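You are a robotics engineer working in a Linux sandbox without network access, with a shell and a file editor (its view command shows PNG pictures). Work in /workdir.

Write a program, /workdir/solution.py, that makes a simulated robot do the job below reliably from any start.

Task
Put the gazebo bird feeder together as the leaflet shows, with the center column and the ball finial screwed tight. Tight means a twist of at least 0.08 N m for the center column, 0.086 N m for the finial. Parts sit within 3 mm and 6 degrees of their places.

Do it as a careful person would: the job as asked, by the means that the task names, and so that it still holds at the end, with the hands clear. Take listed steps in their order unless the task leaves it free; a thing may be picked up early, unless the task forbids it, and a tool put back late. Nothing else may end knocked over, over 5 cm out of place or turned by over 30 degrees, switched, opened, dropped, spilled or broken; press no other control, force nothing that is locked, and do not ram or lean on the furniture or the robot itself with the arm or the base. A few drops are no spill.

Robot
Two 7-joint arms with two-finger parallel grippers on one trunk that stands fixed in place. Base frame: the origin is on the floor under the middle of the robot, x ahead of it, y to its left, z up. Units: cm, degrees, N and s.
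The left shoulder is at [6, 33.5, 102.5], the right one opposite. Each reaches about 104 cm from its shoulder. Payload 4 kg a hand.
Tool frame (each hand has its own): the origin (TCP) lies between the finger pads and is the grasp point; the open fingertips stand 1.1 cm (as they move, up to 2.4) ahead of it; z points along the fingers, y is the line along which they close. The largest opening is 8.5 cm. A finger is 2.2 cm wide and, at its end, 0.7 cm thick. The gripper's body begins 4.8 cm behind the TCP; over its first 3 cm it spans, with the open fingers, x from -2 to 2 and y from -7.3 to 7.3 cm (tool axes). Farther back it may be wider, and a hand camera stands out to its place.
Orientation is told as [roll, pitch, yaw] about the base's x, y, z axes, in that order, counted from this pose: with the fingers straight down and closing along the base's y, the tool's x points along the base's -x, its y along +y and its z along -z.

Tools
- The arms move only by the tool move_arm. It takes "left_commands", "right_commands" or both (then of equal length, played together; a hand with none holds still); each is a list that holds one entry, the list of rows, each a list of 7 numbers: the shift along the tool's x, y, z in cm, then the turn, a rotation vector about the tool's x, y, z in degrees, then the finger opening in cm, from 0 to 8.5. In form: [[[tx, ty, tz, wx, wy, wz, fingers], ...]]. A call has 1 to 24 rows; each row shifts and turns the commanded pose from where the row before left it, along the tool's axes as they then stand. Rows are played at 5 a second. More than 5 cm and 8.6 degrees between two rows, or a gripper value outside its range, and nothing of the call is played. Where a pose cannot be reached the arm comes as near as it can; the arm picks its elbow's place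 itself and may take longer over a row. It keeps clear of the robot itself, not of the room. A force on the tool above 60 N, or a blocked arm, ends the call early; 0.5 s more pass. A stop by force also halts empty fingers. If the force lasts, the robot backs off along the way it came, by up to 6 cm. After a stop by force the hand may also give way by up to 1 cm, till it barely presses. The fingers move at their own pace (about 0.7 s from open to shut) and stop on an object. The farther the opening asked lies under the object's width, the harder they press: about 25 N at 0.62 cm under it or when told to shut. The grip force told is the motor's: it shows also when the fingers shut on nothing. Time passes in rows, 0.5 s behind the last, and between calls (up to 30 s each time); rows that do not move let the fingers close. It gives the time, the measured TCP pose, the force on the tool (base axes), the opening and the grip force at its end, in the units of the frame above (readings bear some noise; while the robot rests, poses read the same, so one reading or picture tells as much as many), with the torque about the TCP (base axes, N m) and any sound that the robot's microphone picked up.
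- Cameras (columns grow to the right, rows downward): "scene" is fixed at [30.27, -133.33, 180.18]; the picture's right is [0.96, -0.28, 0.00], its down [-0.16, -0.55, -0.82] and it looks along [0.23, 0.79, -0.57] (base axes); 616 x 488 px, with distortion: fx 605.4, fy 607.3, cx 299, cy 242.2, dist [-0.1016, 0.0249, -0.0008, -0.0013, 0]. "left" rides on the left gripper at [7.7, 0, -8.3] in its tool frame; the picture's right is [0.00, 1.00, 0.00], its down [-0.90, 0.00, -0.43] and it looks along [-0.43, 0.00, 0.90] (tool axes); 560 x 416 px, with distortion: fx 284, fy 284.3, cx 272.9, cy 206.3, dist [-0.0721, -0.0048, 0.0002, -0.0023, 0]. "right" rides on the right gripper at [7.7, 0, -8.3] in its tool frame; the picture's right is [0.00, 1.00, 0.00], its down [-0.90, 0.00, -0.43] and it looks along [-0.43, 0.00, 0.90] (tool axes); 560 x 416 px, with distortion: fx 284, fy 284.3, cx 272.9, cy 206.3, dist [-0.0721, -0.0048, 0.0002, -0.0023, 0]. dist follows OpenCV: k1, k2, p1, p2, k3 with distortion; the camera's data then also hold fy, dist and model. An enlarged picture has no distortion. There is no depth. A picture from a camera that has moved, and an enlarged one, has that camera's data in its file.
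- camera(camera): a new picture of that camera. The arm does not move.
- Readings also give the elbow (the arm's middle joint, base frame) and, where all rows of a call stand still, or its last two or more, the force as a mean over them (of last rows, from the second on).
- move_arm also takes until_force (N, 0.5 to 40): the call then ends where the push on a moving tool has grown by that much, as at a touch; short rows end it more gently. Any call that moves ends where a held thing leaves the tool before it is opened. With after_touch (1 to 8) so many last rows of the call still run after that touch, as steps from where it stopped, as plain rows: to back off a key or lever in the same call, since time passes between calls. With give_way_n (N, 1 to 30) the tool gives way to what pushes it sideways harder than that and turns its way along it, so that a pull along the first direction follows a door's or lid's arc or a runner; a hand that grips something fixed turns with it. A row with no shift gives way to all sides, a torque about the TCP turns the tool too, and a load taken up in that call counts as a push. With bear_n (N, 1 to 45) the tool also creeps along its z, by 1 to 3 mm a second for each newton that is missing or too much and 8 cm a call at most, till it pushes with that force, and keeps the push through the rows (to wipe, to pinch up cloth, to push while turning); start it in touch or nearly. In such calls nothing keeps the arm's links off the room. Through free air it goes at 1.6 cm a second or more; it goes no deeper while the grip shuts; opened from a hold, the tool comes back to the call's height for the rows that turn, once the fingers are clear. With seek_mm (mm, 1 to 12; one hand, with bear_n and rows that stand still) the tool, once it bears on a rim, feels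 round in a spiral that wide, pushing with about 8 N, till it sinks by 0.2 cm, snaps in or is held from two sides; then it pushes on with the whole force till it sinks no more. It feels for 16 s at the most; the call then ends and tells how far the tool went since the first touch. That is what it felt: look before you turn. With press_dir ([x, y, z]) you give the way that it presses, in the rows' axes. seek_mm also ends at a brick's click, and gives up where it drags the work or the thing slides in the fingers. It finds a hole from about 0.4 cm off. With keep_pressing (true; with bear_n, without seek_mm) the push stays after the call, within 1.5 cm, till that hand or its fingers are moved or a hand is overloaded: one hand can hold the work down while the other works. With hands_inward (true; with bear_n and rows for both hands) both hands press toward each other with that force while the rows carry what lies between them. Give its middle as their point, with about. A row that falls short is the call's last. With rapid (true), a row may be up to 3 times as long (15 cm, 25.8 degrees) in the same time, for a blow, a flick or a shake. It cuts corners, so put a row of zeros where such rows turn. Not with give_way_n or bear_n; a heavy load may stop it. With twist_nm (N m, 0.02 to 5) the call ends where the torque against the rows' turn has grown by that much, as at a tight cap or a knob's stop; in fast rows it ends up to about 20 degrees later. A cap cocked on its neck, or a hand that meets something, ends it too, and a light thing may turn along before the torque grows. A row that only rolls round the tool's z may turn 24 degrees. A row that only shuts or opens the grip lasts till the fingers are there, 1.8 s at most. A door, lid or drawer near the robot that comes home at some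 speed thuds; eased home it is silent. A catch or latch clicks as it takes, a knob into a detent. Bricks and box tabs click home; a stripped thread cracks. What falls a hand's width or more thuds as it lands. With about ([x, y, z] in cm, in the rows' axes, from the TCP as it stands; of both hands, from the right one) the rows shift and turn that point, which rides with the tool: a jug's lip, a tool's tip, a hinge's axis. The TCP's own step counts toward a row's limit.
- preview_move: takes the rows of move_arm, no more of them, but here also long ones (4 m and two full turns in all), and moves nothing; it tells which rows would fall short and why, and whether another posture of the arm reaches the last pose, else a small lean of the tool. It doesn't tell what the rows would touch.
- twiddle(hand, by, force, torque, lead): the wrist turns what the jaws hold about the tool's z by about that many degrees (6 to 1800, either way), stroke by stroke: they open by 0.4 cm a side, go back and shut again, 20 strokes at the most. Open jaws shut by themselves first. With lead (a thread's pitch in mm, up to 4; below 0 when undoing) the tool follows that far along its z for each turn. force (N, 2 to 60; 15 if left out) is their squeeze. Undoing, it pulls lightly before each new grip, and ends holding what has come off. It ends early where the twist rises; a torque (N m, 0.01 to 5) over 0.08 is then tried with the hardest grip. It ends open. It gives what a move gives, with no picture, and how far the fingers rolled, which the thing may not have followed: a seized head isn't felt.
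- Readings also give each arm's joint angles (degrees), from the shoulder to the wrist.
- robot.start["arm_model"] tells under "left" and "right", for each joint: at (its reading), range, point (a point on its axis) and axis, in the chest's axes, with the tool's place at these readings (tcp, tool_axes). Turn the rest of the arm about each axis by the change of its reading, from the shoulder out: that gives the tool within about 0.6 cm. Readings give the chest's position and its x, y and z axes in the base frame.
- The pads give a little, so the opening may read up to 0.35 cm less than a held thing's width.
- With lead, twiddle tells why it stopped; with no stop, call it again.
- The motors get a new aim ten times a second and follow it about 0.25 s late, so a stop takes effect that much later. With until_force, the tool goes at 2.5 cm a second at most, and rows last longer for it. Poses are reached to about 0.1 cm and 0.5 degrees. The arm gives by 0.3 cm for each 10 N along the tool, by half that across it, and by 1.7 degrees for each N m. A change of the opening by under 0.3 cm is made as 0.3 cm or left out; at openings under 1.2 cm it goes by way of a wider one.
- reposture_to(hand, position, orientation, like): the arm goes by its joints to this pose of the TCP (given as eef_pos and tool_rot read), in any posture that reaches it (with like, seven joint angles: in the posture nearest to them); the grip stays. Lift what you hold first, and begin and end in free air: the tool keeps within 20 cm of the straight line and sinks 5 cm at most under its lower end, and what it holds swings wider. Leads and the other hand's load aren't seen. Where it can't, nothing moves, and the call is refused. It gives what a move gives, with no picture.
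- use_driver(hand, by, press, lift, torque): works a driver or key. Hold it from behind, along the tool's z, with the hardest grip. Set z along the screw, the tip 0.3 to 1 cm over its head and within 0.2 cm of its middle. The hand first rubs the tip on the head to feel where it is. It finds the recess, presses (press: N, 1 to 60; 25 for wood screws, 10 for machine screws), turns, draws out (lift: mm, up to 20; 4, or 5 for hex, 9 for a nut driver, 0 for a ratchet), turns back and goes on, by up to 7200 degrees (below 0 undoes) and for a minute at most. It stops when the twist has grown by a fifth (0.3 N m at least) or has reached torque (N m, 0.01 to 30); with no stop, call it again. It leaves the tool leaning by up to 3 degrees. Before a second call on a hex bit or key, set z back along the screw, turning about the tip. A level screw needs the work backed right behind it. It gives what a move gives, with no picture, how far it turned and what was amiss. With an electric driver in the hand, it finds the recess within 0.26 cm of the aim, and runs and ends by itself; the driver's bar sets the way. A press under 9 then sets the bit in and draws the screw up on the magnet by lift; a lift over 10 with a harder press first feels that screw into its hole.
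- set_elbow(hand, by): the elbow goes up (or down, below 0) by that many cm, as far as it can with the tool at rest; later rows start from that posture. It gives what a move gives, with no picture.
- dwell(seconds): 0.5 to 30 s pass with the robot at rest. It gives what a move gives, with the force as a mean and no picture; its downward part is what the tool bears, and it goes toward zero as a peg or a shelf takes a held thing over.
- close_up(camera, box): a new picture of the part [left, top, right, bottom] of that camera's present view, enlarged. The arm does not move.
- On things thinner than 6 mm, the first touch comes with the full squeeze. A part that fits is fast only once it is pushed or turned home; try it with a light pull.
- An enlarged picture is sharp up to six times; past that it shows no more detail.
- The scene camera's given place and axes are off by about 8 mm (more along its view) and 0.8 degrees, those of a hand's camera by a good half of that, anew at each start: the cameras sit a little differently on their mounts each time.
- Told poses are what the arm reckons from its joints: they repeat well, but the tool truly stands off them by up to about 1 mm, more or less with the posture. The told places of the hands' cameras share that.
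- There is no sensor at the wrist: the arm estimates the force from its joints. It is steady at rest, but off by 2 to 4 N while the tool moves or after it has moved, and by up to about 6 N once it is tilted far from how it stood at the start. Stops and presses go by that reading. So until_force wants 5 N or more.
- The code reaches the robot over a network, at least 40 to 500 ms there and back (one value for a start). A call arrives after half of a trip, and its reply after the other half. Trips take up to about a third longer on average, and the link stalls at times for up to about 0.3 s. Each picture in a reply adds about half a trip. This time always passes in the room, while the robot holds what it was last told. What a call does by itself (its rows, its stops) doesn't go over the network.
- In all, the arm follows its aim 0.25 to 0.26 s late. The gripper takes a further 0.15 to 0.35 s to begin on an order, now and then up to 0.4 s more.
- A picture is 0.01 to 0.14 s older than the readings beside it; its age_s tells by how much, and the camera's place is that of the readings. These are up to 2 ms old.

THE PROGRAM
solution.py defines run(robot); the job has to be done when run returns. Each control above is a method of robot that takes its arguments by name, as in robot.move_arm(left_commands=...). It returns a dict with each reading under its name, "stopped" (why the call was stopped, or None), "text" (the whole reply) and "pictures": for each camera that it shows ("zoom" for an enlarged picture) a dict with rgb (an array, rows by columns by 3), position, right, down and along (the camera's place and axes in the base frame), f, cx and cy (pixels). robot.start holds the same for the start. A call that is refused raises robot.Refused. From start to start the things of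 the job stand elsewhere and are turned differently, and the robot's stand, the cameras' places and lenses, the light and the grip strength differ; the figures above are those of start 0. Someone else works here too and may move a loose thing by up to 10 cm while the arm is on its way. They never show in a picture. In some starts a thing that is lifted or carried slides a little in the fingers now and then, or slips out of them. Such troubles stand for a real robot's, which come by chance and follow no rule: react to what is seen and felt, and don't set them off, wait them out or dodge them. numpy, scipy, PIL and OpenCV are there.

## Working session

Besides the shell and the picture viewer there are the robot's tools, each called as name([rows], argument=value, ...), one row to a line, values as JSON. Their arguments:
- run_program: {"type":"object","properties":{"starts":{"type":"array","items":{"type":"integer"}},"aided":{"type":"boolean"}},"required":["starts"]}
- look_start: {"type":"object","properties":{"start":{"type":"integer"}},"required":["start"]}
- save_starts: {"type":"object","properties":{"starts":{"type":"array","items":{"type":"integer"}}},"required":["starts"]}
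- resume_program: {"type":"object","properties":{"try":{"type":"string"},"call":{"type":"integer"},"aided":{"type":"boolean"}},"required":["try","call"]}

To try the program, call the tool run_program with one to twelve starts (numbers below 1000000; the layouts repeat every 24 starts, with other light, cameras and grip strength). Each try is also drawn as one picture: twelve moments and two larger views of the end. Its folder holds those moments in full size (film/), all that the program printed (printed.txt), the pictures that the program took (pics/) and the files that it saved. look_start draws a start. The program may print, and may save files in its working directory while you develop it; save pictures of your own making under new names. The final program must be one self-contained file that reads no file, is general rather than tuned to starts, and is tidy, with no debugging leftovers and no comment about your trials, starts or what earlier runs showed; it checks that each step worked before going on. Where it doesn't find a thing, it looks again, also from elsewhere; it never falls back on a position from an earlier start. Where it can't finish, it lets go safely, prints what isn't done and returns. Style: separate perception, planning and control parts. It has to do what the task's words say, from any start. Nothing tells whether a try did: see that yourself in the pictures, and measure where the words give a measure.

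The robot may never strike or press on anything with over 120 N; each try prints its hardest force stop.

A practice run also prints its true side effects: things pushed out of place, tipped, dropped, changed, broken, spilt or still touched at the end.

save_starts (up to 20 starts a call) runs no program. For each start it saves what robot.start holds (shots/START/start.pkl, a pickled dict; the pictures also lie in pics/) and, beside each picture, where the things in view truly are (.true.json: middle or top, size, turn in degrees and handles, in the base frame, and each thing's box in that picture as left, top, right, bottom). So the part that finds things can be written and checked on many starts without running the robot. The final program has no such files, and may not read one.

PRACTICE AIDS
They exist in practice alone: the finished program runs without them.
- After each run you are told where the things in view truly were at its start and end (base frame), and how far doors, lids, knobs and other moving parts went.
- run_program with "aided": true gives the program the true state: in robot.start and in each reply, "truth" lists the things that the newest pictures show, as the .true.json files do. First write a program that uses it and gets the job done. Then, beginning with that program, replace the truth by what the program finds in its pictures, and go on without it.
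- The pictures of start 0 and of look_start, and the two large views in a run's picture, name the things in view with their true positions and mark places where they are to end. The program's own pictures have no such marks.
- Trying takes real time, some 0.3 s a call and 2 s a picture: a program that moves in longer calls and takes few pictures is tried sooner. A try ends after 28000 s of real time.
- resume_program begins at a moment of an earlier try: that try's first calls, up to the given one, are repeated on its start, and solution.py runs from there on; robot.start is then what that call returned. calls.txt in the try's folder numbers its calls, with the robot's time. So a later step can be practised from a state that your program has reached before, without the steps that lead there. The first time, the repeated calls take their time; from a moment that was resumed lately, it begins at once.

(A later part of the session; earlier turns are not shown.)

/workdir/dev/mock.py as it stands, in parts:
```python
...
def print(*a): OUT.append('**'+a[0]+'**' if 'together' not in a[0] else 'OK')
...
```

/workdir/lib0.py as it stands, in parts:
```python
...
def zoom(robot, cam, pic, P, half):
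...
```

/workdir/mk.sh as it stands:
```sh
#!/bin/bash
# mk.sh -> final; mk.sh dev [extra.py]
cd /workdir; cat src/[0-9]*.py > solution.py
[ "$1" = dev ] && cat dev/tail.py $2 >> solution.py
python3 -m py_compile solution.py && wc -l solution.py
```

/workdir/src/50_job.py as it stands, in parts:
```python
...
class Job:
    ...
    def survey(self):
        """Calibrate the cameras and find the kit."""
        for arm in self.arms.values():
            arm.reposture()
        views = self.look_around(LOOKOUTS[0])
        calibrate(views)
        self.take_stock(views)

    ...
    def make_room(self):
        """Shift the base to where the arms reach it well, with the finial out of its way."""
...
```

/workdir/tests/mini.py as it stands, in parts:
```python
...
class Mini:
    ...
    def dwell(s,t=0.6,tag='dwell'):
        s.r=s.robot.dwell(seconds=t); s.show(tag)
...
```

```bash
cd /workdir && cat src/40_control.py && cat dev/tail.py
```

```text
# ======================================================================================================
# Control
# ======================================================================================================

READING_ZERO = np.diag([-1.0, 1.0, -1.0])
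PICTURE_SIZE = np.array([560, 416])
LENS_FOCAL, LENS_CENTRE, LENS_BEND = 284.0, (272.9, 206.3), -0.072
WIDE_BOX = (30, 0, 530, 330)
SQUEEZE = 1.0
LONGEST_LEG = 28.0
ALOFT = 120.0
ELBOW_SWIVEL = 2


class Mishap(Exception):
    """Something did not go as planned, so that the robot has to look again before it goes on."""


class Rig:
    """The robot with its latest readings."""

    def __init__(self, robot):
        self.robot, self.reading = robot, dict(robot.start)
        self.mounts = {side: np.zeros(6) for side in SIDES}
        self.arms = {side: Arm(self, side) for side in SIDES}

    def call(self, control, **arguments):
        """Use one of the robot's controls. What the hands hold is taken to move with them."""
        before = [(arm, arm.tool) for arm in self.arms.values() if arm.load]
        try:
            reply = getattr(self.robot, control)(**arguments)
        except self.robot.Refused as refusal:
            raise Mishap(f"{control} was refused: {refusal}") from refusal
        self.reading.update(reply)
        for arm, tool in before:
            arm.load.move(arm.tool * tool.inverse())
        return reply


class Arm:
    """One arm with its gripper and camera."""

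    def __init__(self, rig, side):
        self.rig, self.side = rig, side
        self.opening = min(self.width, 8.5)
        self.load = self.grasp = None

    def reading(self, name):
        return np.array(self.rig.reading[f"{self.side}_{name}"], float)

    @property
    def other(self):
        return next(arm for arm in self.rig.arms.values() if arm is not self)

    @property
    def tool(self):
        axes = Rotation.from_euler("xyz", self.reading("tool_rot"), degrees=True).as_matrix() @ READING_ZERO
        return Frame(self.reading("eef_pos"), axes)

    @property
    def width(self):
        return float(self.reading("grip_width"))

    @property
    def joints(self):
        return self.reading("joint angles")

    @property
    def hand(self):
        return Thing(hand_kind(round(min(self.width, 8.5), 1)), self.tool)

    @property
    def limbs(self):
        return limbs(self.side, self.tool, self.reading("elbow"))

    @property
    def load_guesses(self):
        """That the load sits in the fingers as it did, and that it has slid."""
        return Guess.held(self.load, self.tool, 0.06, 0.6), Guess.held(self.load, self.tool, 0.5, 6)

    def look(self, points=None):
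        """A view of the points, or a wide one. Gives None where they lie outside the camera's field."""
        frame = WIDE_BOX
        if points is not None:
            local = (self.tool * CAMERA_ON_TOOL).into(points)
            rays = local[:, :2] / np.maximum(local[:, 2:], 0.55 * length(local[:, :2])[:, None])
            pixels = rays * (1 + LENS_BEND * length(rays)[:, None] ** 2) * LENS_FOCAL + LENS_CENTRE
            pixels = pixels[((pixels > 0) & (pixels < PICTURE_SIZE)).all(1)]
            if len(pixels) < 10:
                return None
            middle, half = (pixels.min(0) + pixels.max(0)) / 2, np.maximum(np.ptp(pixels, axis=0) / 2 + 8, 36)
            frame = (*np.maximum(middle - half, 0), *np.minimum(middle + half, PICTURE_SIZE))
        reply = self.rig.call("close_up", camera=self.side, box=[int(edge) for edge in frame])
        return View(reply["pictures"]["zoom"], self.side, self.rig.mounts, [self.hand, self.other.hand])

    def play(self, tools, **stops):
        """Move as from the first of the tool placements through the others. Gives why it was stopped, or None."""
        steps = tools[:-1].inverse() * tools[1:]
        rows = np.c_[steps.p, turn_of(steps.R), np.full(len(steps), self.opening)]
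        for chunk in np.array_split(rows, -(-len(rows) // 24)):
            reply = self.rig.call("move_arm", **{f"{self.side}_commands": [chunk.tolist()]}, **stops)
            self.check_load()
            if reply["stopped"]:
                return reply["stopped"]
        return None

    def check_load(self):
        if self.load and self.width < self.grasp.width - 0.45:
            name, self.load = self.load.kind.name, None
            raise Mishap(f"the {name} slipped out of the fingers")

    def glide(self, goal, pace=3.5, **stops):
        """Move straight to the goal, at most pace cm a row, starting and ending gently."""
        start = self.tool
        rows = max(length(goal.p - start.p) / pace, length(turn_of(goal.R @ start.R.T)) / min(8.0, 4 * pace))
        ramp = [] if stops or rows < 1 else [0.3, 0.7]
        shares = np.cumsum([0.0] + ramp + [1.0] * int(np.ceil(max(rows - len(ramp), 0.1))) + ramp[::-1])
        return self.play(between(start, goal, shares / shares[-1]), **stops)

    def feel(self, goal, force=10, pace=0.5):
        """Move straight to the goal until something resists. Tells whether the hand got there."""
        self.glide(goal, pace, until_force=force)
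        return length(self.tool.p - goal.p) < 0.35

    def travel(self, goal, things):
        """Go to the goal by a way that is clear of the things and of the other hand."""
        things = [thing for thing in things if thing is not self.load] + [self.other.hand]
        for _ in range(3):
            if effort(self.tool, goal) < 1.0:
                return
            bodies = [(hand_kind(round(min(max(self.width, self.opening), 8.5), 1)).shape, Frame())]
            if self.load:
                bodies.append((self.load.kind.shape, self.tool.inverse() * self.load.frame))
            route = plan_route(self.side, self.tool, goal, bodies, things, self.other.limbs)
            if route is None:
                raise Mishap(f"the {self.side} hand has no clear way")
            if not self.follow(route):
                self.reposture()
        if effort(self.tool, goal) > 1.5:
            raise Mishap(f"the {self.side} hand fell short")

    def follow(self, route):
        """Go along the route in short legs, between which the elbow is kept up. Tells whether the hand got through."""
        for corner in route:
            for station in between(self.tool, corner, int(effort(self.tool, corner) / LONGEST_LEG) + 1):
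                self.raise_elbow(tolerance=35)
                if self.glide(station):
                    raise Mishap(f"the {self.side} hand was stopped on its way")
                if effort(self.tool, station) > 1.5:
                    return False
        return True

    def rise(self):
        """Go straight up, above everything on the table if the arm reaches that high."""
        tools = self.tool.shifted(along(UP, np.arange(parked(self.side).p[2] - self.tool.p[2], 0, -2)))
        tools = tools[posture(self.side, tools)[1] < 70]
        if len(tools):
            self.glide(tools[0], 2.0)

    def reposture(self):
        """Rise, swing the whole arm higher still about its shoulder, and go by the joints to the parked posture."""
        self.rise()
        pivot = shoulder(self.side)
        swings = along(unit(np.cross(self.tool.p - pivot, UP)), np.linspace(0, max(ALOFT - self.tool.p[2], 0), 20))
        self.play(Frame(pivot, turn(swings)) * self.tool.shifted(-pivot))
        for joints in np.linspace(self.joints, posture(self.side, parked(self.side))[0], 7)[1:]:
            goal = reached_by(self.side, joints)
            angles = Rotation.from_matrix(goal.R @ READING_ZERO).as_euler("xyz", degrees=True)
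            self.rig.call("reposture_to", hand=self.side, position=goal.p.tolist(), orientation=angles.tolist(),
                          like=joints.tolist())
            self.check_load()

    def raise_elbow(self, tolerance=20):
        if abs(self.joints[ELBOW_SWIVEL]) > tolerance:
            self.rig.call("set_elbow", hand=self.side, by=30)

    def park(self, things):
        self.travel(parked(self.side), things)
        if not self.load:
            self.set_fingers(8.5)
        self.raise_elbow()
        if abs(self.joints - posture(self.side, self.tool)[0]).max() > 45:
            self.reposture()

    def set_fingers(self, opening):
        if opening != self.opening or abs(self.width - opening) > 0.3:
            self.opening = opening
            self.play(spin(np.zeros(2)))

    def close_in(self, goal, grasp):
        """Bring the open fingers around a part, the last bit in short moves that make up for the arm's lag."""
        self.grasp = grasp
        for short in (2.5, 0.6, 0):
            station = goal * Frame(UP * -short)
            if not (self.feel(station) or self.feel(station)):
                raise Mishap(f"the {self.side} hand's fingers met something")

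    def grip(self):
        """Close on a part and tell whether it is there, as wide as it should be."""
        width = self.grasp.width
        self.set_fingers(round(width - SQUEEZE, 2) if width > 2 else 0.0)
        return -0.45 < self.width - width < 0.3

    def let_go(self):
        self.load = None
        self.set_fingers(self.grasp.opening)

    def leave(self):
        """Let go, and draw the hand back along its fingers."""
        self.let_go()
        self.glide(self.tool * STAND_OFF, 1.2)
        self.grasp = None

    def wind(self, axis, hold, sweep, strokes):
        """Turn what stands between the fingers clockwise about the upright axis, stroke by stroke, bearing down on it.

        Gives the mean torque about that axis at the ends of the strokes.
        """
        forth, torques = axis * spin(np.linspace(0, -sweep, int(sweep / 7.5) + 1)) * hold, []
        for _ in range(strokes):
            self.play(Frame.join([self.tool, forth[::-1]]))
            if length(self.tool.p - forth[0].p) > 0.2:
                self.glide(forth[0])
            ready = effort(self.tool, forth[0]) < 1.5 and self.grip()
            if not ready or self.play(Frame.join([forth[0], forth[1:].shifted(UP * -0.2)])):
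                raise Mishap("a stroke of the screwing failed")
            torques.append(self.reading("wrist_torque")[2])
            self.let_go()
        return np.mean(torques)




# ---- dev hooks ----
import pickle, time, traceback
np.set_printoptions(precision=2,suppress=True,linewidth=220)
LOG=open('log.txt','w'); DEV={'n':0,'truth':[],'t0':time.time(),'views':[]}
TRUE={'base':'feeder base','eave ring':'eave ring','roof':'shingle roof','seed tube':'seed tube','post':'gazebo post','railing':'gazebo railing'}
def log(*a): print(*a,file=LOG); LOG.flush()
def ang(f):
    a,r,p=Rotation.from_matrix(f.R@FINGERS_DOWN).as_euler('ZXY',degrees=True); return f'{a:.0f}/{-p:.1f}/{r:.1f}'
def err(t):
    c=[x for x in DEV['truth'] if x['name']==TRUE.get(t.kind.name)]
    if not c: return ''
    m=t.frame.p+t.frame.z*t.kind.shape.corners[:,2].max()/2
    x=min(c,key=lambda x:length(np.array(x['centre'])-m)); return f"ERR {m-x['centre']} yaw {wrap(t.frame.yaw-x['yaw'],t.kind.period) if t.kind.period else 0:.1f} truetilt {x['tilt']}"
def desc(t): return f'{t.kind.name} {t.frame.p} yaw {t.frame.yaw:.1f} lean {np.degrees(t.frame.z[:2]).round(1)}'
def pack(t): return (t.kind.name,np.array(t.frame.p),np.array(t.frame.R),[pack(r) for r in t.riders])
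_call=Rig.call
def call(self,control,**k):
    r=_call(self,control,**k); DEV['n']+=1
    side=k.get('hand') or k.get('camera') or ('left' if 'left_commands' in k else 'right')
    if control=='close_up':
        if r.get('truth'):
            names={t['name'] for t in r['truth']}; DEV['truth']=(DEV['truth'] if DEV.get('last')=='close_up' else [])+r['truth']
        p=dict(r['pictures']['zoom']); p['rgb']=cv2.imencode('.png',p['rgb'])[1]
        pickle.dump(dict(pic=p,side=side,reading={a:b for a,b in self.reading.items() if a.startswith(('left_','right_'))},mounts=dict(self.mounts),truth=r.get('truth'),world=[pack(t) for t in DEV['job'].loose]),open('v%04d.pkl'%DEV['n'],'wb'))
        log(DEV['n'],'   look',side[0],r['pictures']['zoom']['f'])
    else:
        a=self.arms[side]; extra=[x[:60] for x in r if not x.startswith(('left_','right_','chest')) and x not in('text','truth','pictures','time','stopped') and 'joints allow' not in x and not x.startswith('stopped')]; extra=[(x,str(r.get(x))[:80]) for x in extra]
        rows=k.get(side+'_commands')
        log(DEV['n'],'  ',side[0],f'{len(rows[0])}r' if rows else control,a.tool.p,ang(a.tool),'F',a.reading('contact_force').round(0),'Tz',a.reading('wrist_torque')[2],'g',a.width,round(float(a.reading('grip_force'))),'q',a.reading('joint angles').round().astype(int),'t',r.get('time'),(r['stopped'] or '')[:110].replace('the force on the tool changed by as much as was asked','FORCE').split('; the comm')[0],extra or '')
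    DEV['last']=control
    return r
Rig.call=call
_track=track
def track(guesses,views,things):
    before=[g[0].thing.frame for g in guesses]; out=_track(guesses,views,things)
    for g,b in zip(guesses,before):
        t=g[0].thing; log('  track',desc(t),'moved',t.frame.p-b.p,turn_of(t.frame.R@b.R.T).round(1),'sup',[('%.2f/%d'%support(t.family,[v],things)) for v in views],err(t))
    return out
def traced(cls,name):
    f=getattr(cls,name)
    def g(self,*a,**k):
        txt=[]
        for x in a:
            if isinstance(x,Transfer): txt.append(f'{x.side} {desc(x.part)} pick {ang(x.pick)} place {x.place.p} {ang(x.place)} cost {x.cost:.1f}')
            if isinstance(x,Step): txt.append(x.kind.name)
            if isinstance(x,Thing): txt.append(desc(x))
        if name=='fit_part': txt.append(self.step.kind.name)
        log('#',name,*txt,'| call',DEV['n'],'real %.0f'%(time.time()-DEV['t0']))
        if name in('fit_part','screw','make_room','recover'):
            pickle.dump(dict(world=[pack(t) for t in self.loose],missing=[pack(t) for t in self.missing],part=next((i for i,t in enumerate(families(self.loose+self.missing)) if t is self.part),None),origin=self.origin is not None and (np.array(self.origin.p),np.array(self.origin.R)),setbacks=self.setbacks,arms={s:(a.opening,a.load is not None,next(((k.name,i) for k,gs in GRASPS.items() for i,x in enumerate(gs) if x is a.grasp),None)) for s,a in self.arms.items()},mounts=self.arms['left'].rig.mounts,steps=[next(i for i,s in enumerate(STEPS) if s is x) for x in self.steps]),open('s%04d.pkl'%DEV['n'],'wb'))
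        out=f(self,*a,**k)
        if name=='inspect': o=self.seat.inverse()*self.part.frame; log('  INSPECT',self.part.kind.name,o.p.round(3).tolist(),turn_of(o.R).round(1))
        return out
    setattr(cls,name,g)
for n in ('survey','make_room','take','insert','screw','fit_part','set_aside','put_down','recover','take_stock','inspect'):
    if hasattr(Job,n): traced(Job,n)
_mi=Mishap.__init__
def mi(self,*a):
    _mi(self,*a); log('!!! MISHAP',*a,'| call',DEV['n']); k=('m',len(DEV['job'].steps)); DEV[k]=DEV.get(k,0)+1
    if DEV[k]>6: raise RuntimeError('dev abort')
_seated=Job.seated
def seated(self,part):
    out=_seated(self,part)
    if any(a.load is part for a in self.arms.values()): o=self.seat.inverse()*self.part.frame; log('  TRY',self.part.kind.name,o.p,wrap(o.yaw,60).round(1),np.degrees(o.z[:2]).round(1),out)
    return out
Job.seated=seated
Mishap.__init__=mi
def restore(job,state):
    K={k.name:k for k in (BASE,COLUMN,TUBE,RAILING,POST,RING,ROOF,FINIAL,RAILING_RACK,POST_RACK)}
    def un(x):
        t=Thing(K[x[0]],Frame(x[1],x[2])); t.riders=[un(r) for r in x[3]]; return t
    job.loose=[un(x) for x in state['world']]; job.arms['left'].rig.mounts.update(state['mounts']); job.steps=[STEPS[i] for i in state['steps']]
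    job.missing=[un(x) for x in state['missing']]; every=families(job.loose+job.missing); job.base=next(t for t in every if t.kind is BASE)
    job.part=None if state['part'] is None else every[state['part']]; job.origin=Frame(*state['origin']) if state['origin'] else None; job.setbacks=state['setbacks']
    job.strays={t for t in job.loose if t is job.part}; job.fitted=dict(zip(job.base.riders,STEPS))
    for s,(o,l,g) in state['arms'].items():
        a=job.arms[s]; a.opening=o; a.load=job.part if l else None; a.grasp=g and GRASPS[K[g[0]]][g[1]]
_find=find
def find(thing,views,things):
    out=_find(thing,views,things); log('  find',desc(thing),out,err(thing)); return out
_ff=find_fallen
def find_fallen(thing,*a):
    DEV['quiet']=1; out=_ff(thing,*a); DEV['quiet']=0; log('  fallen',desc(thing),'tilt %.0f sup %.2f'%(arccos(thing.frame.z[2]),out),err(thing),'| call',DEV['n']); return out
_confirm=confirm
def confirm(thing,views,things):
    out=_confirm(thing,views,things); DEV.get('quiet') or log('  confirm',desc(thing),'%.2f/%d'%out,err(thing)); return out
RESUME=None
def run(robot):
    job=DEV['job']=Job(robot)
    try:
        if RESUME: RESUME(job)
        else: job.run()
    except Exception:
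        log(traceback.format_exc()); print(traceback.format_exc()[-400:])
    log('end real %.0f'%(time.time()-DEV['t0']))
```

```bash
cd /workdir && ls runs/040_start18/film; sed -n 36,60p runs/040_start13/calls.txt; python3 -c "
from PIL import Image
a=Image.open('runs/040_start18/pics/055_zoom.png'); import glob
fs=sorted(glob.glob('runs/040_start13/pics/*zoom.png'))[:9]; print(fs)
b=Image.open(fs[6]); print(a.size,b.size)
c=Image.new('RGB',(a.width+b.width,max(a.height,b.height))); c.paste(a,(0,0)); c.paste(b,(a.width,0)); c.save('/tmp/v.png')
"
```

```text
00_0s.png
01_46s.png
02_93s.png
03_192s.png
04_282s.png
05_468s.png
06_671s.png
07_1005s.png
08_1204s.png
09_1499s.png
10_1763s.png
11_2174s.png
36 120.8 s move_arm
37 123.2 s move_arm
38 125.5 s move_arm
39 125.6 s close_up
40 128.4 s move_arm
41 129.8 s move_arm
42 130.8 s move_arm
43 132.6 s move_arm
44 134.6 s move_arm
45 137.2 s move_arm
46 139.3 s move_arm
47 141.1 s set_elbow
48 143.2 s move_arm
49 144.2 s move_arm
50 146.5 s move_arm
51 148.9 s move_arm
52 151.6 s move_arm
53 153.8 s move_arm
54 156.0 s move_arm
55 158.2 s move_arm
56 160.5 s move_arm
57 162.7 s move_arm
58 164.2 s move_arm
59 165.2 s move_arm
60 168.4 s move_arm
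['runs/040_start13/pics/025_zoom.png', 'runs/040_start13/pics/027_zoom.png', 'runs/040_start13/pics/030_zoom.png', 'runs/040_start13/pics/038_zoom.png', 'runs/040_start13/pics/040_zoom.png', 'runs/040_start13/pics/043_zoom.png', 'runs/040_start13/pics/053_zoom.png', 'runs/040_start13/pics/080_zoom.png', 'runs/040_start13/pics/082_zoom.png']
(560, 414) (560, 414)
```

```bash
cd /workdir
cat > dev/x_open.py <<'EOF'
def RESUME(job):
    job.survey()
    try:
        job.make_room()
    except Mishap as m:
        print(m)
        job.arms['left'].rig.robot.camera(camera='scene')
EOF
./mk.sh dev dev/x_open.py
```

```text
2130 solution.py
```

run_program(starts=[18,13], aided=true)

```text
start 18: the program ran to its end; ended at 180 s after 68 calls; force stops 0; side effects: none; picture: runs/041_start18/film.png
truly, at the start (base frame, cm): feeder base middle [74.4, 14.5, 75.3], turned -74.0 degrees; gazebo post middle [54.0, 40.5, 80.0], turned -89.0 degrees; gazebo post middle [54.1, 36.1, 80.0], turned -89.0 degrees; gazebo post middle [54.2, 31.7, 80.0], turned -89.0 degrees; shingle roof middle [74.8, 47.4, 78.7], turned 105.0 degrees; gazebo post middle [58.2, 40.5, 80.0], turned -89.0 degrees; gazebo post middle [58.3, 36.1, 80.0], turned -89.0 degrees; gazebo post middle [58.4, 31.7, 80.0], turned -89.0 degrees; eave ring middle [82.0, -28.8, 74.7], turned 175.0 degrees; seed tube middle [68.8, -4.4, 78.8], turned 167.0 degrees; gazebo railing middle [55.0, -2.3, 77.3], turned -90.0 degrees; gazebo railing middle [55.0, -8.5, 77.3], turned -90.0 degrees; gazebo railing middle [55.0, -14.7, 77.3], turned -90.0 degrees; gazebo railing middle [59.4, -2.3, 77.3], turned -90.0 degrees; gazebo railing middle [59.4, -8.5, 77.3], turned -90.0 degrees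; gazebo railing middle [59.4, -14.7, 77.3], turned -90.0 degrees
truly, at the end (base frame, cm): feeder base middle [64.5, 14.3, 75.3], turned -70.0 degrees; gazebo post middle [54.0, 40.5, 80.0], turned -89.0 degrees; gazebo post middle [54.1, 36.1, 80.0], turned -89.0 degrees; gazebo post middle [54.2, 31.7, 80.0], turned -89.0 degrees; shingle roof middle [74.8, 47.4, 78.7], turned 105.0 degrees; gazebo post middle [58.2, 40.5, 80.0], turned -89.0 degrees; gazebo post middle [58.3, 36.1, 80.0], turned -89.0 degrees; gazebo post middle [58.4, 31.7, 80.0], turned -89.0 degrees; eave ring middle [82.0, -28.8, 74.7], turned 175.0 degrees; seed tube middle [68.8, -4.4, 78.8], turned 167.0 degrees; gazebo railing middle [55.0, -2.3, 77.3], turned -90.0 degrees; gazebo railing middle [55.0, -8.5, 77.3], turned -90.0 degrees; gazebo railing middle [55.0, -14.7, 77.3], turned -90.0 degrees; gazebo railing middle [59.4, -2.3, 77.3], turned -90.0 degrees; gazebo railing middle [59.4, -8.5, 77.3], turned -90.0 degrees; gazebo railing middle [59.4, -14.7, 77.3], turned -90.0 degrees

start 13: the program ran to its end; ended at 193 s after 76 calls; force stops 0; side effects: none; picture: runs/041_start13/film.png
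truly, at the start (base frame, cm): feeder base middle [70.3, 3.8, 75.3], turned -173.0 degrees; gazebo post middle [56.0, 30.8, 80.0], turned -86.0 degrees; gazebo post middle [56.2, 26.4, 80.0], turned -86.0 degrees; gazebo post middle [56.5, 22.0, 80.0], turned -86.0 degrees; shingle roof middle [78.1, 28.3, 78.7], turned -84.0 degrees; gazebo post middle [60.2, 31.0, 80.0], turned -86.0 degrees; gazebo post middle [60.4, 26.6, 80.0], turned -86.0 degrees; gazebo post middle [60.7, 22.2, 80.0], turned -86.0 degrees; eave ring middle [96.3, -26.6, 74.7], turned 60.0 degrees; seed tube middle [78.9, -15.5, 78.8], turned 141.0 degrees; gazebo railing middle [52.7, -15.7, 77.3], turned -81.0 degrees; gazebo railing middle [53.6, -21.9, 77.3], turned -81.0 degrees; gazebo railing middle [54.6, -28.0, 77.3], turned -81.0 degrees; gazebo railing middle [57.0, -15.1, 77.3], turned -81.0 degrees; gazebo railing middle [58.0, -21.2, 77.3], turned -81.0 degrees; gazebo railing middle [58.9, -27.3, 77.3], turned -81.0 degrees
truly, at the end (base frame, cm): feeder base middle [62.2, 1.9, 75.3], turned -149.0 degrees; gazebo post middle [56.0, 30.8, 80.0], turned -86.0 degrees; gazebo post middle [56.2, 26.4, 80.0], turned -86.0 degrees; gazebo post middle [56.5, 22.0, 80.0], turned -86.0 degrees; shingle roof middle [78.1, 28.3, 78.7], turned -84.0 degrees; gazebo post middle [60.2, 31.0, 80.0], turned -86.0 degrees; gazebo post middle [60.4, 26.6, 80.0], turned -86.0 degrees; gazebo post middle [60.7, 22.2, 80.0], turned -86.0 degrees; eave ring middle [96.3, -26.6, 74.7], turned 60.0 degrees; seed tube middle [78.9, -15.5, 78.8], turned 141.0 degrees; gazebo railing middle [52.7, -15.7, 77.3], turned -81.0 degrees; gazebo railing middle [53.6, -21.9, 77.3], turned -81.0 degrees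; gazebo railing middle [54.6, -28.0, 77.3], turned -81.0 degrees; gazebo railing middle [57.0, -15.1, 77.3], turned -81.0 degrees; gazebo railing middle [58.0, -21.2, 77.3], turned -81.0 degrees; gazebo railing middle [58.9, -27.3, 77.3], turned -81.0 degrees
```

```bash
cd /workdir && for s in 18 13; do echo == $s; grep -n "make_room" -A42 runs/041_start$s/log.txt | cut -c1-190 | sed 's/^[0-9]*[-:]//' | awk '/# take/{n++} n<2'; done; cat dev/mr.py; cat dev/common.py
```

```text
== 18
# make_room | call 36 real 75
# set_aside finial [54.91 14.13 75.73] yaw 84.2 lean [56.9 -5.8] | call 36 real 81
# take left finial [54.91 14.13 75.73] yaw 84.2 lean [56.9 -5.8] pick -6/-19.2/0.0 place [ 56.87 -29.99  77.4 ] -0/75.0/0.0 cost 5.6 | call 36 real 87
37    l 8r [ 53.55  29.87 101.07] 75/-23.6/-1.6 F [-1.  3.  2.] Tz -0.05 g 4.64 0 q [-15  30  -8  78 -18  81 -62] t 121.9  
38    l 8r [57.12 21.77 92.15] 35/-20.8/-1.3 F [-1.  2.  1.] Tz 0.0 g 4.64 0 q [ -3  47 -15  63  -4  85 -42] t 124.2  
39    l 8r [60.72 13.55 83.17] -6/-19.4/0.0 F [-1.  1. -2.] Tz 0.01 g 4.64 0 q [ 12  65 -17  41  10  94 -17] t 126.5  
40    look l 1246.2
  track finial [54.95 14.13 75.73] yaw 85.1 lean [56.9 -4.9] moved [ 0.04 -0.    0.01] [0.  0.  0.8] sup ['0.89/65'] 
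41    l 9r [59.2  13.83 78.9 ] -5/-19.4/0.1 F [-2.  1. -0.] Tz -0.11 g 4.64 0 q [ 12  65 -16  50  10  85 -19] t 129.5  
42    l 4r [58.57 13.76 77.23] -5/-18.7/-0.1 F [-2.  1. -1.] Tz -0.08 g 4.64 0 q [ 12  65 -16  53  10  81 -19] t 131.0  
43    l 2r [58.46 13.82 76.6 ] -5/-19.4/0.1 F [-2.  0. -0.] Tz -0.09 g 4.64 0 q [ 12  66 -16  53  10  82 -19] t 132.1  
44    l 1r [58.47 13.82 76.62] -5/-19.4/0.1 F [-2.  0. -0.] Tz -0.1 g 3.08 21 q [ 12  66 -16  53  10  82 -19] t 134.1  
45    l 7r [58.42 13.82 80.13] -5/-19.4/0.1 F [-1.  1. -2.] Tz -0.09 g 3.08 21 q [ 12  63 -16  52   9  85 -19] t 136.2  
46    l 6r [56.43  3.53 86.63] -4/0.4/0.9 F [-2.  4.  1.] Tz -0.09 g 3.08 21 q [ 23  47 -16  70  14  64 -36] t 138.4  
47    l 6r [54.41 -6.95 93.27] -3/20.0/1.1 F [-2.  1.  2.] Tz -0.06 g 3.08 21 q [ 42  39  -8  75  24  54 -57] t 140.5  
48    l 6r [ 55.7  -18.49  87.08] -1/47.8/1.0 F [-5. -0.  2.] Tz 0.1 g 3.08 21 q [ 72  54  18  77  49  37 -99] t 142.4  
49    l 6r [ 56.85 -29.93  80.91] -0/75.1/-0.3 F [-6. -2.  6.] Tz 0.44 g 3.08 21 q [  83   84   34   47   55   51 -120] t 144.3  
50    l set_elbow [ 56.84 -29.96  80.94] 0/75.0/-0.3 F [-6. -3.  4.] Tz 0.4 g 3.08 21 q [  78   82   18   47   72   58 -124] t 145.9  [('left hand out of reach, approached as far as the a
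51    l 12r [ 56.92 -29.98  77.44] 0/74.9/0.1 F [-10.  -1.   8.] Tz 0.39 g 3.08 21 q [  77   87   18   43   71   59 -124] t 148.9  
52    l 1r [ 56.92 -29.94  77.24] 0/74.9/0.1 F [-7.  0.  5.] Tz 0.07 g 4.64 0 q [  77   87   19   43   71   58 -125] t 150.3  
53    l 8r [ 50.05 -29.99  79.14] 0/74.9/0.1 F [-6. -2.  7.] Tz 0.35 g 4.64 0 q [  84   82   17   52   72   62 -129] t 152.5  
== 13
# make_room | call 35 real 75
# set_aside finial [51.9   4.58 75.81] yaw 106.1 lean [54.9 15.9] | call 35 real 80
# take right finial [51.9   4.58 75.81] yaw 106.1 lean [54.9 15.9] pick 16/-4.2/-0.0 place [ 70.98 -26.98  76.52] 135/-4.2/-0.0 cost 7.1 | call 35 real 86
36    r 8r [ 51.83 -23.43 101.12] -71/-18.9/5.8 F [0. 0. 0.] Tz 0.06 g 4.61 0 q [ -8  24 -10  86 -17  71 -66] t 120.9  
37    r 8r [53.68 -8.92 92.32] -28/-10.2/5.5 F [ 0. -0. -0.] Tz -0.14 g 4.61 0 q [ 10  40 -18  76   0  68 -52] t 123.1  
38    r 8r [55.45  5.59 83.59] 16/-4.0/0.1 F [ 0.  1. -0.] Tz 0.13 g 4.61 0 q [ 30  59 -20  53  16  74 -29] t 125.5  
39    look r 1195.3
  track finial [51.97  4.46 75.81] yaw 106.3 lean [54.9 16. ] moved [ 0.07 -0.12  0.  ] [-0.   0.   0.1] sup ['0.85/68'] 
40    r 10r [55.09  5.39 78.89] 16/-4.1/0.1 F [0. 2. 2.] Tz 0.11 g 4.61 0 q [ 30  61 -19  57  16  68 -30] t 128.6  
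41    r 4r [55.02  5.33 77.13] 16/-4.5/0.1 F [-1.  2.  1.] Tz 0.12 g 4.61 0 q [ 30  63 -19  57  16  67 -30] t 130.0  
42    r 2r [55.04  5.34 76.49] 16/-4.0/0.0 F [0. 2. 1.] Tz 0.04 g 4.61 0 q [ 30  63 -18  58  16  66 -30] t 131.1  
43    r 1r [55.05  5.34 76.52] 16/-4.0/0.0 F [-0.  1.  1.] Tz 0.0 g 3.07 30 q [ 30  63 -18  58  16  66 -30] t 132.9  
44    r 7r [55.07  5.36 80.12] 16/-3.9/0.0 F [-0. -0. -1.] Tz 0.02 g 3.07 30 q [ 29  60 -20  56  17  70 -31] t 134.9  
45    r 5r [55.83 -2.7  86.32] 40/-4.3/-0.1 F [ 1.  2. -1.] Tz 0.09 g 3.07 30 q [ 20  52 -25  64  21  73  -5] t 137.0  
46    r 5r [ 56.62 -10.9   92.63] 63/-4.2/-0.1 F [ 0.  2. -1.] Tz 0.05 g 3.07 29 q [ 10  45 -31  69  24  76  22] t 138.6  
47    r 7r [ 63.87 -18.95  86.29] 99/-3.8/-0.3 F [-0.  1.  0.] Tz 0.0 g 3.07 29 q [ -2  54 -38  67  36  71  62] t 140.7  
48    r set_elbow [ 63.84 -18.9   86.29] 99/-3.8/-0.3 F [-1.  1. -1.] Tz -0.01 g 3.07 29 q [  9  49 -14  67  16  66  74] t 142.4  [('right hand out of reach, approached as far as the arm 
49    r 7r [ 71.04 -27.08  80.05] 135/-4.3/-0.1 F [ 0.  0. -2.] Tz 0.1 g 3.07 29 q [ -2  60 -22  58  25  64 115] t 144.4  
50    r set_elbow [ 71.04 -26.99  80.11] 135/-4.4/-0.1 F [-1.  0. -1.] Tz -0.01 g 3.07 30 q [  1  59 -15  58  18  62 118] t 145.6  [('right hand out of reach, approached as far as the arm
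51    look r 799.2
52    look l 880.8
  track finial [ 73.23 -29.19  79.44] yaw -135.1 lean [-40.3  40.4] moved [-0.07  0.06  0.01] [-0.6 -0.6  0. ] sup ['0.82/40', '0.81/27'] 
53    r 5r [ 71.01 -27.06  77.99] 135/-3.3/0.0 F [-2.  0. -1.] Tz 0.02 g 3.07 29 q [  0  61 -15  58  18  62 119] t 148.0  
54    r 6r [ 71.04 -26.97  76.56] 135/-3.4/0.0 F [-1.  1.  1.] Tz 0.06 g 3.07 30 q [  0  62 -15  58  19  60 119] t 149.8  
55    r 1r [ 71.02 -26.98  76.52] 135/-3.0/0.4 F [-0.  0. -0.] Tz 0.12 g 4.61 0 q [  0  62 -15  57  18  61 119] t 151.1  
56    r 8r [ 70.75 -26.65  83.59] 135/-3.1/0.4 F [ 0.  1. -1.] Tz -0.04 g 4.61 0 q [  0  57 -16  55  18  68 120] t 153.3  
__name__='x'
exec(open('/workdir/dev/mock.py').read())
_pr=plan_route
def plan_route(side,start,goal,bodies,things,ol):
    r=_pr(side,start,goal,bodies,things,ol)
    if r is None:
        e=Frame.join([start,goal]); pts=skins(things)
        def ang(f):
            a,r,p=Rotation.from_matrix(f.R@FINGERS_DOWN).as_euler('ZXY',degrees=True); return f'{a:.0f}/{-p:.1f}/{r:.1f}'
        _print('NOWAY',side,JOB.step.kind.name,len(bodies),start.p,ang(start),goal.p,ang(goal),'strain',strain(side,e),'q',posture(side,e)[0][:,4:].round().tolist(),posture(side,e)[1],'room',[clearance(s,e*f,pts) for s,f in bodies],arm_gap(side,e,ol))
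    return r
for seed in map(int,sys.argv[1:]):
    j=setup(seed); t0=time.time(); b=j.base.frame.p[:2].round()
    j.run(); _print(seed,b,j.base.frame.p[:2].round(),' '.join(OUT),f'{time.time()-t0:.0f}s',flush=True)
import os; os.environ['OMP_NUM_THREADS']='1'; os.environ['OPENBLAS_NUM_THREADS']='1'
import glob,pickle,time,sys
for fn in sorted(glob.glob('/workdir/src/[0-8]*.py')): exec(compile(open(fn).read(),fn,'exec'))
from PIL import Image
np.set_printoptions(precision=2,suppress=True,linewidth=200)
def hands_of(r):
    return [Thing(hand_kind(round(min(8.5,r[s+'_grip_width']),1)),Frame(r[s+'_eef_pos'],Rotation.from_euler('xyz',r[s+'_tool_rot'],degrees=True).as_matrix()@np.diag([-1.,1,-1]))) for s in('left','right')]
def overlay(views,members,things,out='/workdir/m1.png',cols=3,scale=1):
    ims=[]
    for v in views:
        P,T=v.edges_of(members,things); im=cv2.resize(np.clip(v.rgb,0,255).astype(np.uint8),None,fx=scale,fy=scale,interpolation=cv2.INTER_CUBIC)
        if len(P):
            _,off,st,noise=v.nearest_edges(P,T,0.1); ok=(abs(off)<2.2*noise)&(st>.15)&(v.edginess(P,T,.1)>.1)
            for u,o in zip((v.project(P)[0]+.5)*scale-.5,ok): cv2.circle(im,(int(u[0]*16),int(u[1]*16)),10,(0,255,255) if o else (255,0,0),-1,cv2.LINE_AA,4)
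        ims.append(Image.fromarray(im))
    W=max(m.width for m in ims);H=max(m.height for m in ims); cols=min(cols,len(ims))
    o=Image.new('RGB',(W*cols,H*((len(ims)+cols-1)//cols)))
    for i,m in enumerate(ims): o.paste(m,((i%cols)*W,(i//cols)*H))
    o.save(out)
TRUE={'base':'feeder base','eave ring':'eave ring','roof':'shingle roof','seed tube':'seed tube','post':'gazebo post','railing':'gazebo railing'}
def err(t,truth):
    c=[x for x in truth if x['name']==TRUE.get(t.kind.name)]
    if not c: return None
    x=min(c,key=lambda x:length(np.array(x['centre'])-t.middle)); return np.r_[(t.frame.p-x['centre'])[:2],wrap(t.frame.yaw-x['yaw'],t.kind.period) if t.kind.period else 0]
KINDS={k.name:k for k in (BASE,COLUMN,TUBE,RAILING,POST,RING,ROOF,FINIAL,RAILING_RACK,POST_RACK)}
def unpack(x):
    t=Thing(KINDS[x[0]],Frame(x[1],x[2])); t.riders=[unpack(r) for r in x[3]]; return t
def load_view(fn,mounts=None):
    d=pickle.load(open(fn,'rb')); p=dict(d['pic']); p['rgb']=cv2.imdecode(p['rgb'],-1)
    v=View(p,d['side'],mounts or d['mounts'],hands_of(d['reading'])); v.data=d
    return v,[unpack(x) for x in d['world']]
```

```bash
cd /workdir && cat > solution.py <<'EOF'
import numpy as np
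from PIL import Image
def run(robot):
    s=robot.start
    print({k:v for k,v in s.items() if k.startswith('left_') or k in('stopped','time')}); print(s['text'][:700])
    ims=[]
    for i in range(12):
        r=robot.camera(camera='scene'); ims.append(r['pictures']['scene']['rgb'][150:400,100:450]); print(r.get('time'))
        if i>7: robot.dwell(seconds=0.5)
    Image.fromarray(np.vstack([np.hstack(ims[i:i+4]) for i in (0,4,8)])).save('seq.png')
EOF
```

```text
(no output)
```

resume_program(try="040_start18", call=46)

```text
start 18: the program ran to its end; ended at 150 s after 16 calls; force stops 0; side effects: feeder finial on the floor; picture: runs/042_start18/film.png
truly, at the start (base frame, cm): feeder base middle [74.4, 14.5, 75.3], turned -74.0 degrees; gazebo post middle [54.0, 40.5, 80.0], turned -89.0 degrees; gazebo post middle [54.1, 36.1, 80.0], turned -89.0 degrees; gazebo post middle [54.2, 31.7, 80.0], turned -89.0 degrees; shingle roof middle [74.8, 47.4, 78.7], turned 105.0 degrees; gazebo post middle [58.2, 40.5, 80.0], turned -89.0 degrees; gazebo post middle [58.3, 36.1, 80.0], turned -89.0 degrees; gazebo post middle [58.4, 31.7, 80.0], turned -89.0 degrees; eave ring middle [82.0, -28.8, 74.7], turned 175.0 degrees; seed tube middle [68.8, -4.4, 78.8], turned 167.0 degrees; gazebo railing middle [55.0, -2.3, 77.3], turned -90.0 degrees; gazebo railing middle [55.0, -8.5, 77.3], turned -90.0 degrees; gazebo railing middle [55.0, -14.7, 77.3], turned -90.0 degrees; gazebo railing middle [59.4, -2.3, 77.3], turned -90.0 degrees; gazebo railing middle [59.4, -8.5, 77.3], turned -90.0 degrees; gazebo railing middle [59.4, -14.7, 77.3], turned -90.0 degrees
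truly, at the end (base frame, cm): feeder base middle [74.4, 14.5, 75.3], turned -74.0 degrees; gazebo post middle [54.0, 40.5, 80.0], turned -89.0 degrees; gazebo post middle [54.1, 36.1, 80.0], turned -89.0 degrees; gazebo post middle [54.2, 31.7, 80.0], turned -89.0 degrees; shingle roof middle [74.8, 47.4, 78.7], turned 105.0 degrees; gazebo post middle [58.2, 40.5, 80.0], turned -89.0 degrees; gazebo post middle [58.3, 36.1, 80.0], turned -89.0 degrees; gazebo post middle [58.4, 31.7, 80.0], turned -89.0 degrees; eave ring middle [82.0, -28.8, 74.7], turned 175.0 degrees; seed tube middle [68.8, -4.4, 78.8], turned 167.0 degrees; gazebo railing middle [55.0, -2.3, 77.3], turned -90.0 degrees; gazebo railing middle [55.0, -8.5, 77.3], turned -90.0 degrees; gazebo railing middle [55.0, -14.7, 77.3], turned -90.0 degrees; gazebo railing middle [59.4, -2.3, 77.3], turned -90.0 degrees; gazebo railing middle [59.4, -8.5, 77.3], turned -90.0 degrees; gazebo railing middle [59.4, -14.7, 77.3], turned -90.0 degrees
{'stopped': 'stopped in row 6 (left hand): the held thing left the tool; the commanded pose is now the measured one', 'time': 142.2, 'left_eef_pos': [56.32, 3.42, 86.69], 'left_tool_rot': [-0.9, 0.8, 175.8], 'left_contact_force': [-1.3, 1.0, 0.5], 'left_wrist_torque': [-0.12, -0.07, -0.03], 'left_grip_width': 2.03, 'left_grip_force': 0.1, 'left_joint angles': [23.3, 47.0, -15.2, 70.6, 13.6, 63.8, -35.6], 'left_elbow': [34.41, 21.39, 131.29]}
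time: 142.2
left_eef_pos: [56.32, 3.42, 86.69]
left_tool_rot: [-0.9, 0.8, 175.8]
left_contact_force: [-1.3, 1.0, 0.5]
left_wrist_torque: [-0.12, -0.07, -0.03]
left_grip_width: 2.03
left_grip_force: 0.1
left_joint angles: [23.3, 47.0, -15.2, 70.6, 13.6, 63.8, -35.6]
left_elbow: [34.41, 21.39, 131.29]
right_eef_pos: [50.04, -38.05, 110.07]
right_tool_rot: [-0.3, -24.7, 65.6]
right_contact_force: [-0.3, -0.6, 1.5]
right_wrist_torque: [0.05, -0.06, 0.06]
right_grip_width: 8.51
right_grip_force: 0.1
right_joint angles: [-23.1, 15.1, 0.7, 84.0, -25.2, 81.2, -86.7]
right_elbow: [15.9, -37.8, 143.12]
left joints allow a turn about the tool's z of: [240.0, -180.0]
chest position: [-0.01, 0.0, 102.49]
None
None
None
None
None
None
None
None
None
None
None
None
```

View /workdir/runs/042_start18/seq.png

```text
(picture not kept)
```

```bash
cd /workdir; ./mk.sh; ls dev; cat dev/mock.py
```

```text
2026 solution.py
cal0.pkl
common.py
drops.py
drops_025.json
drops_026.json
ed.py
falls
fs.py
ins.py
legs.py
m24.py
m_base.py
m_base2.py
m_parts.py
m_parts2.py
meas.py
mock.py
mr.py
ov.py
rect.py
sheet.py
slides.py
st.py
t_cal.py
t_fall.py
t_find.py
t_find2.py
t_gauge.py
t_ik.py
t_ik2.py
t_pick.py
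t_plan.py
t_rail.py
t_survey.py
t_why.py
tail.py
twist.py
twist2.py
twist3.py
x_drop.py
x_flip.py
x_force.py
x_open.py
x_tq.py
x_tq2.py
x_tq3.py
# kinematic mock of the whole job on random layouts: python3 dev/mock.py seed...
exec(open('/workdir/dev/common.py').read())
def layout(rng):
    dy=rng.uniform(-13,13); dx=rng.uniform(-2,3); W=[]
    for k,x,y,yaw in ((BASE,74,2,None),(RING,77,-33,None),(ROOF,78,35,None),(RAILING_RACK,57.5,-20,-90),(POST_RACK,57,23,-90),(TUBE,75,-15,None),(FINIAL,56,1,None)):
        for n in range(500):
            j=1+n/12
            f=Frame.upright((x+dx+rng.uniform(-5,5)*j*(0.6 if yaw else 1),y+dy+rng.uniform(-5,5)*j,74),rng.uniform(0,360) if yaw is None else yaw+rng.uniform(-22,22))*k.rests[0]
            t=Thing(k,f)
            if t.skin[:,0].min()>49 and t.skin[:,0].max()<98 and (not W or clearance(k.shape,f[None],skins(families(W)))[0]>2.0): break
        W.append(t)
    return W
def rd(side,f): return {side+'_eef_pos':f.p,side+'_tool_rot':Rotation.from_matrix(f.R@READING_ZERO).as_euler('xyz',degrees=True),side+'_elbow':limbs(side,f)[6],side+'_joint angles':posture(side,f)[0]}
class Robot:
    class Refused(Exception): pass
    def __init__(s):
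        s.t={x:parked(x) for x in SIDES}; s.start={}; s.rows=0
        for x in SIDES: s.start.update(rd(x,s.t[x])); s.start[x+'_grip_width']=8.5
    def move_arm(s,**k):
        side='left' if 'left_commands' in k else 'right'; rows=np.array(k[side+'_commands'][0]); s.rows+=len(rows)+4
        assert length(rows[:,:3]).max()<5 and length(rows[:,3:6]).max()<8.6 and len(rows)<=24
        for r in rows:
            n=s.t[side]*Frame.step(r[:6])
            if posture(side,n)[1]>73.3: OUT.append('(stretch)'); break
            s.t[side]=n
        a=JOB.arms[side]; w=max(rows[-1,6],a.grasp.width if a.grasp else 0)
        return {**rd(side,s.t[side]),side+'_grip_width':w,'stopped':None}
    def reposture_to(s,**k): return {'stopped':None}
    def set_elbow(s,**k): return {'stopped':None}
Arm.look=lambda *a:None
track=search=fit=lambda *a,**k:None
support=confirm=lambda *a:(1,100)
def wind(self,axis,hold,sweep,strokes):
    j=JOB; h=j.part.frame.p[2]-j.seat.p[2]
    j.base.move_to(Frame.upright(j.base.frame.p+np.r_[RNG.normal(0,.4,2),0],j.base.frame.yaw+RNG.uniform(-30,30))); j.part.move_to(j.seat)
    if OUT[-1][:2]!='sw': OUT.append(f'sw{sweep:.0f}')
    return 0
Arm.wind=wind
def wrapm(name,txt):
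    f=getattr(Job,name)
    def g(self,*a): OUT.append(txt(self,*a)); return f(self,*a)
    setattr(Job,name,g)
wrapm('take',lambda s,t:f'{t.part.kind.name.split()[-1][:3]}-{t.side[0]}{t.cost:.0f}')
wrapm('make_room',lambda s:'[ROOM]' if len(s.steps)<17 else '')
wrapm('set_aside',lambda s,*a:'[aside]')
wrapm('put_down',lambda s,*a:'[PUTDOWN]')
_print=print
def print(*a): OUT.append('**'+a[0]+'**' if 'together' not in a[0] else 'OK')
def setup(seed):
    global JOB,OUT,RNG
    RNG=np.random.default_rng(seed); OUT=['']; JOB=j=Job(Robot()); j.loose=layout(RNG); j.missing=[]; j.base=j.loose[0]; j.survey=lambda:None; return j
if __name__=='__main__':
  for seed in map(int,sys.argv[1:]):
    j=setup(seed); t0=time.time(); b=j.base.frame.p[:2].round()
    j.run(); _print(seed,b,j.base.frame.p[:2].round(),' '.join(OUT),f'{time.time()-t0:.0f}s',flush=True)
```

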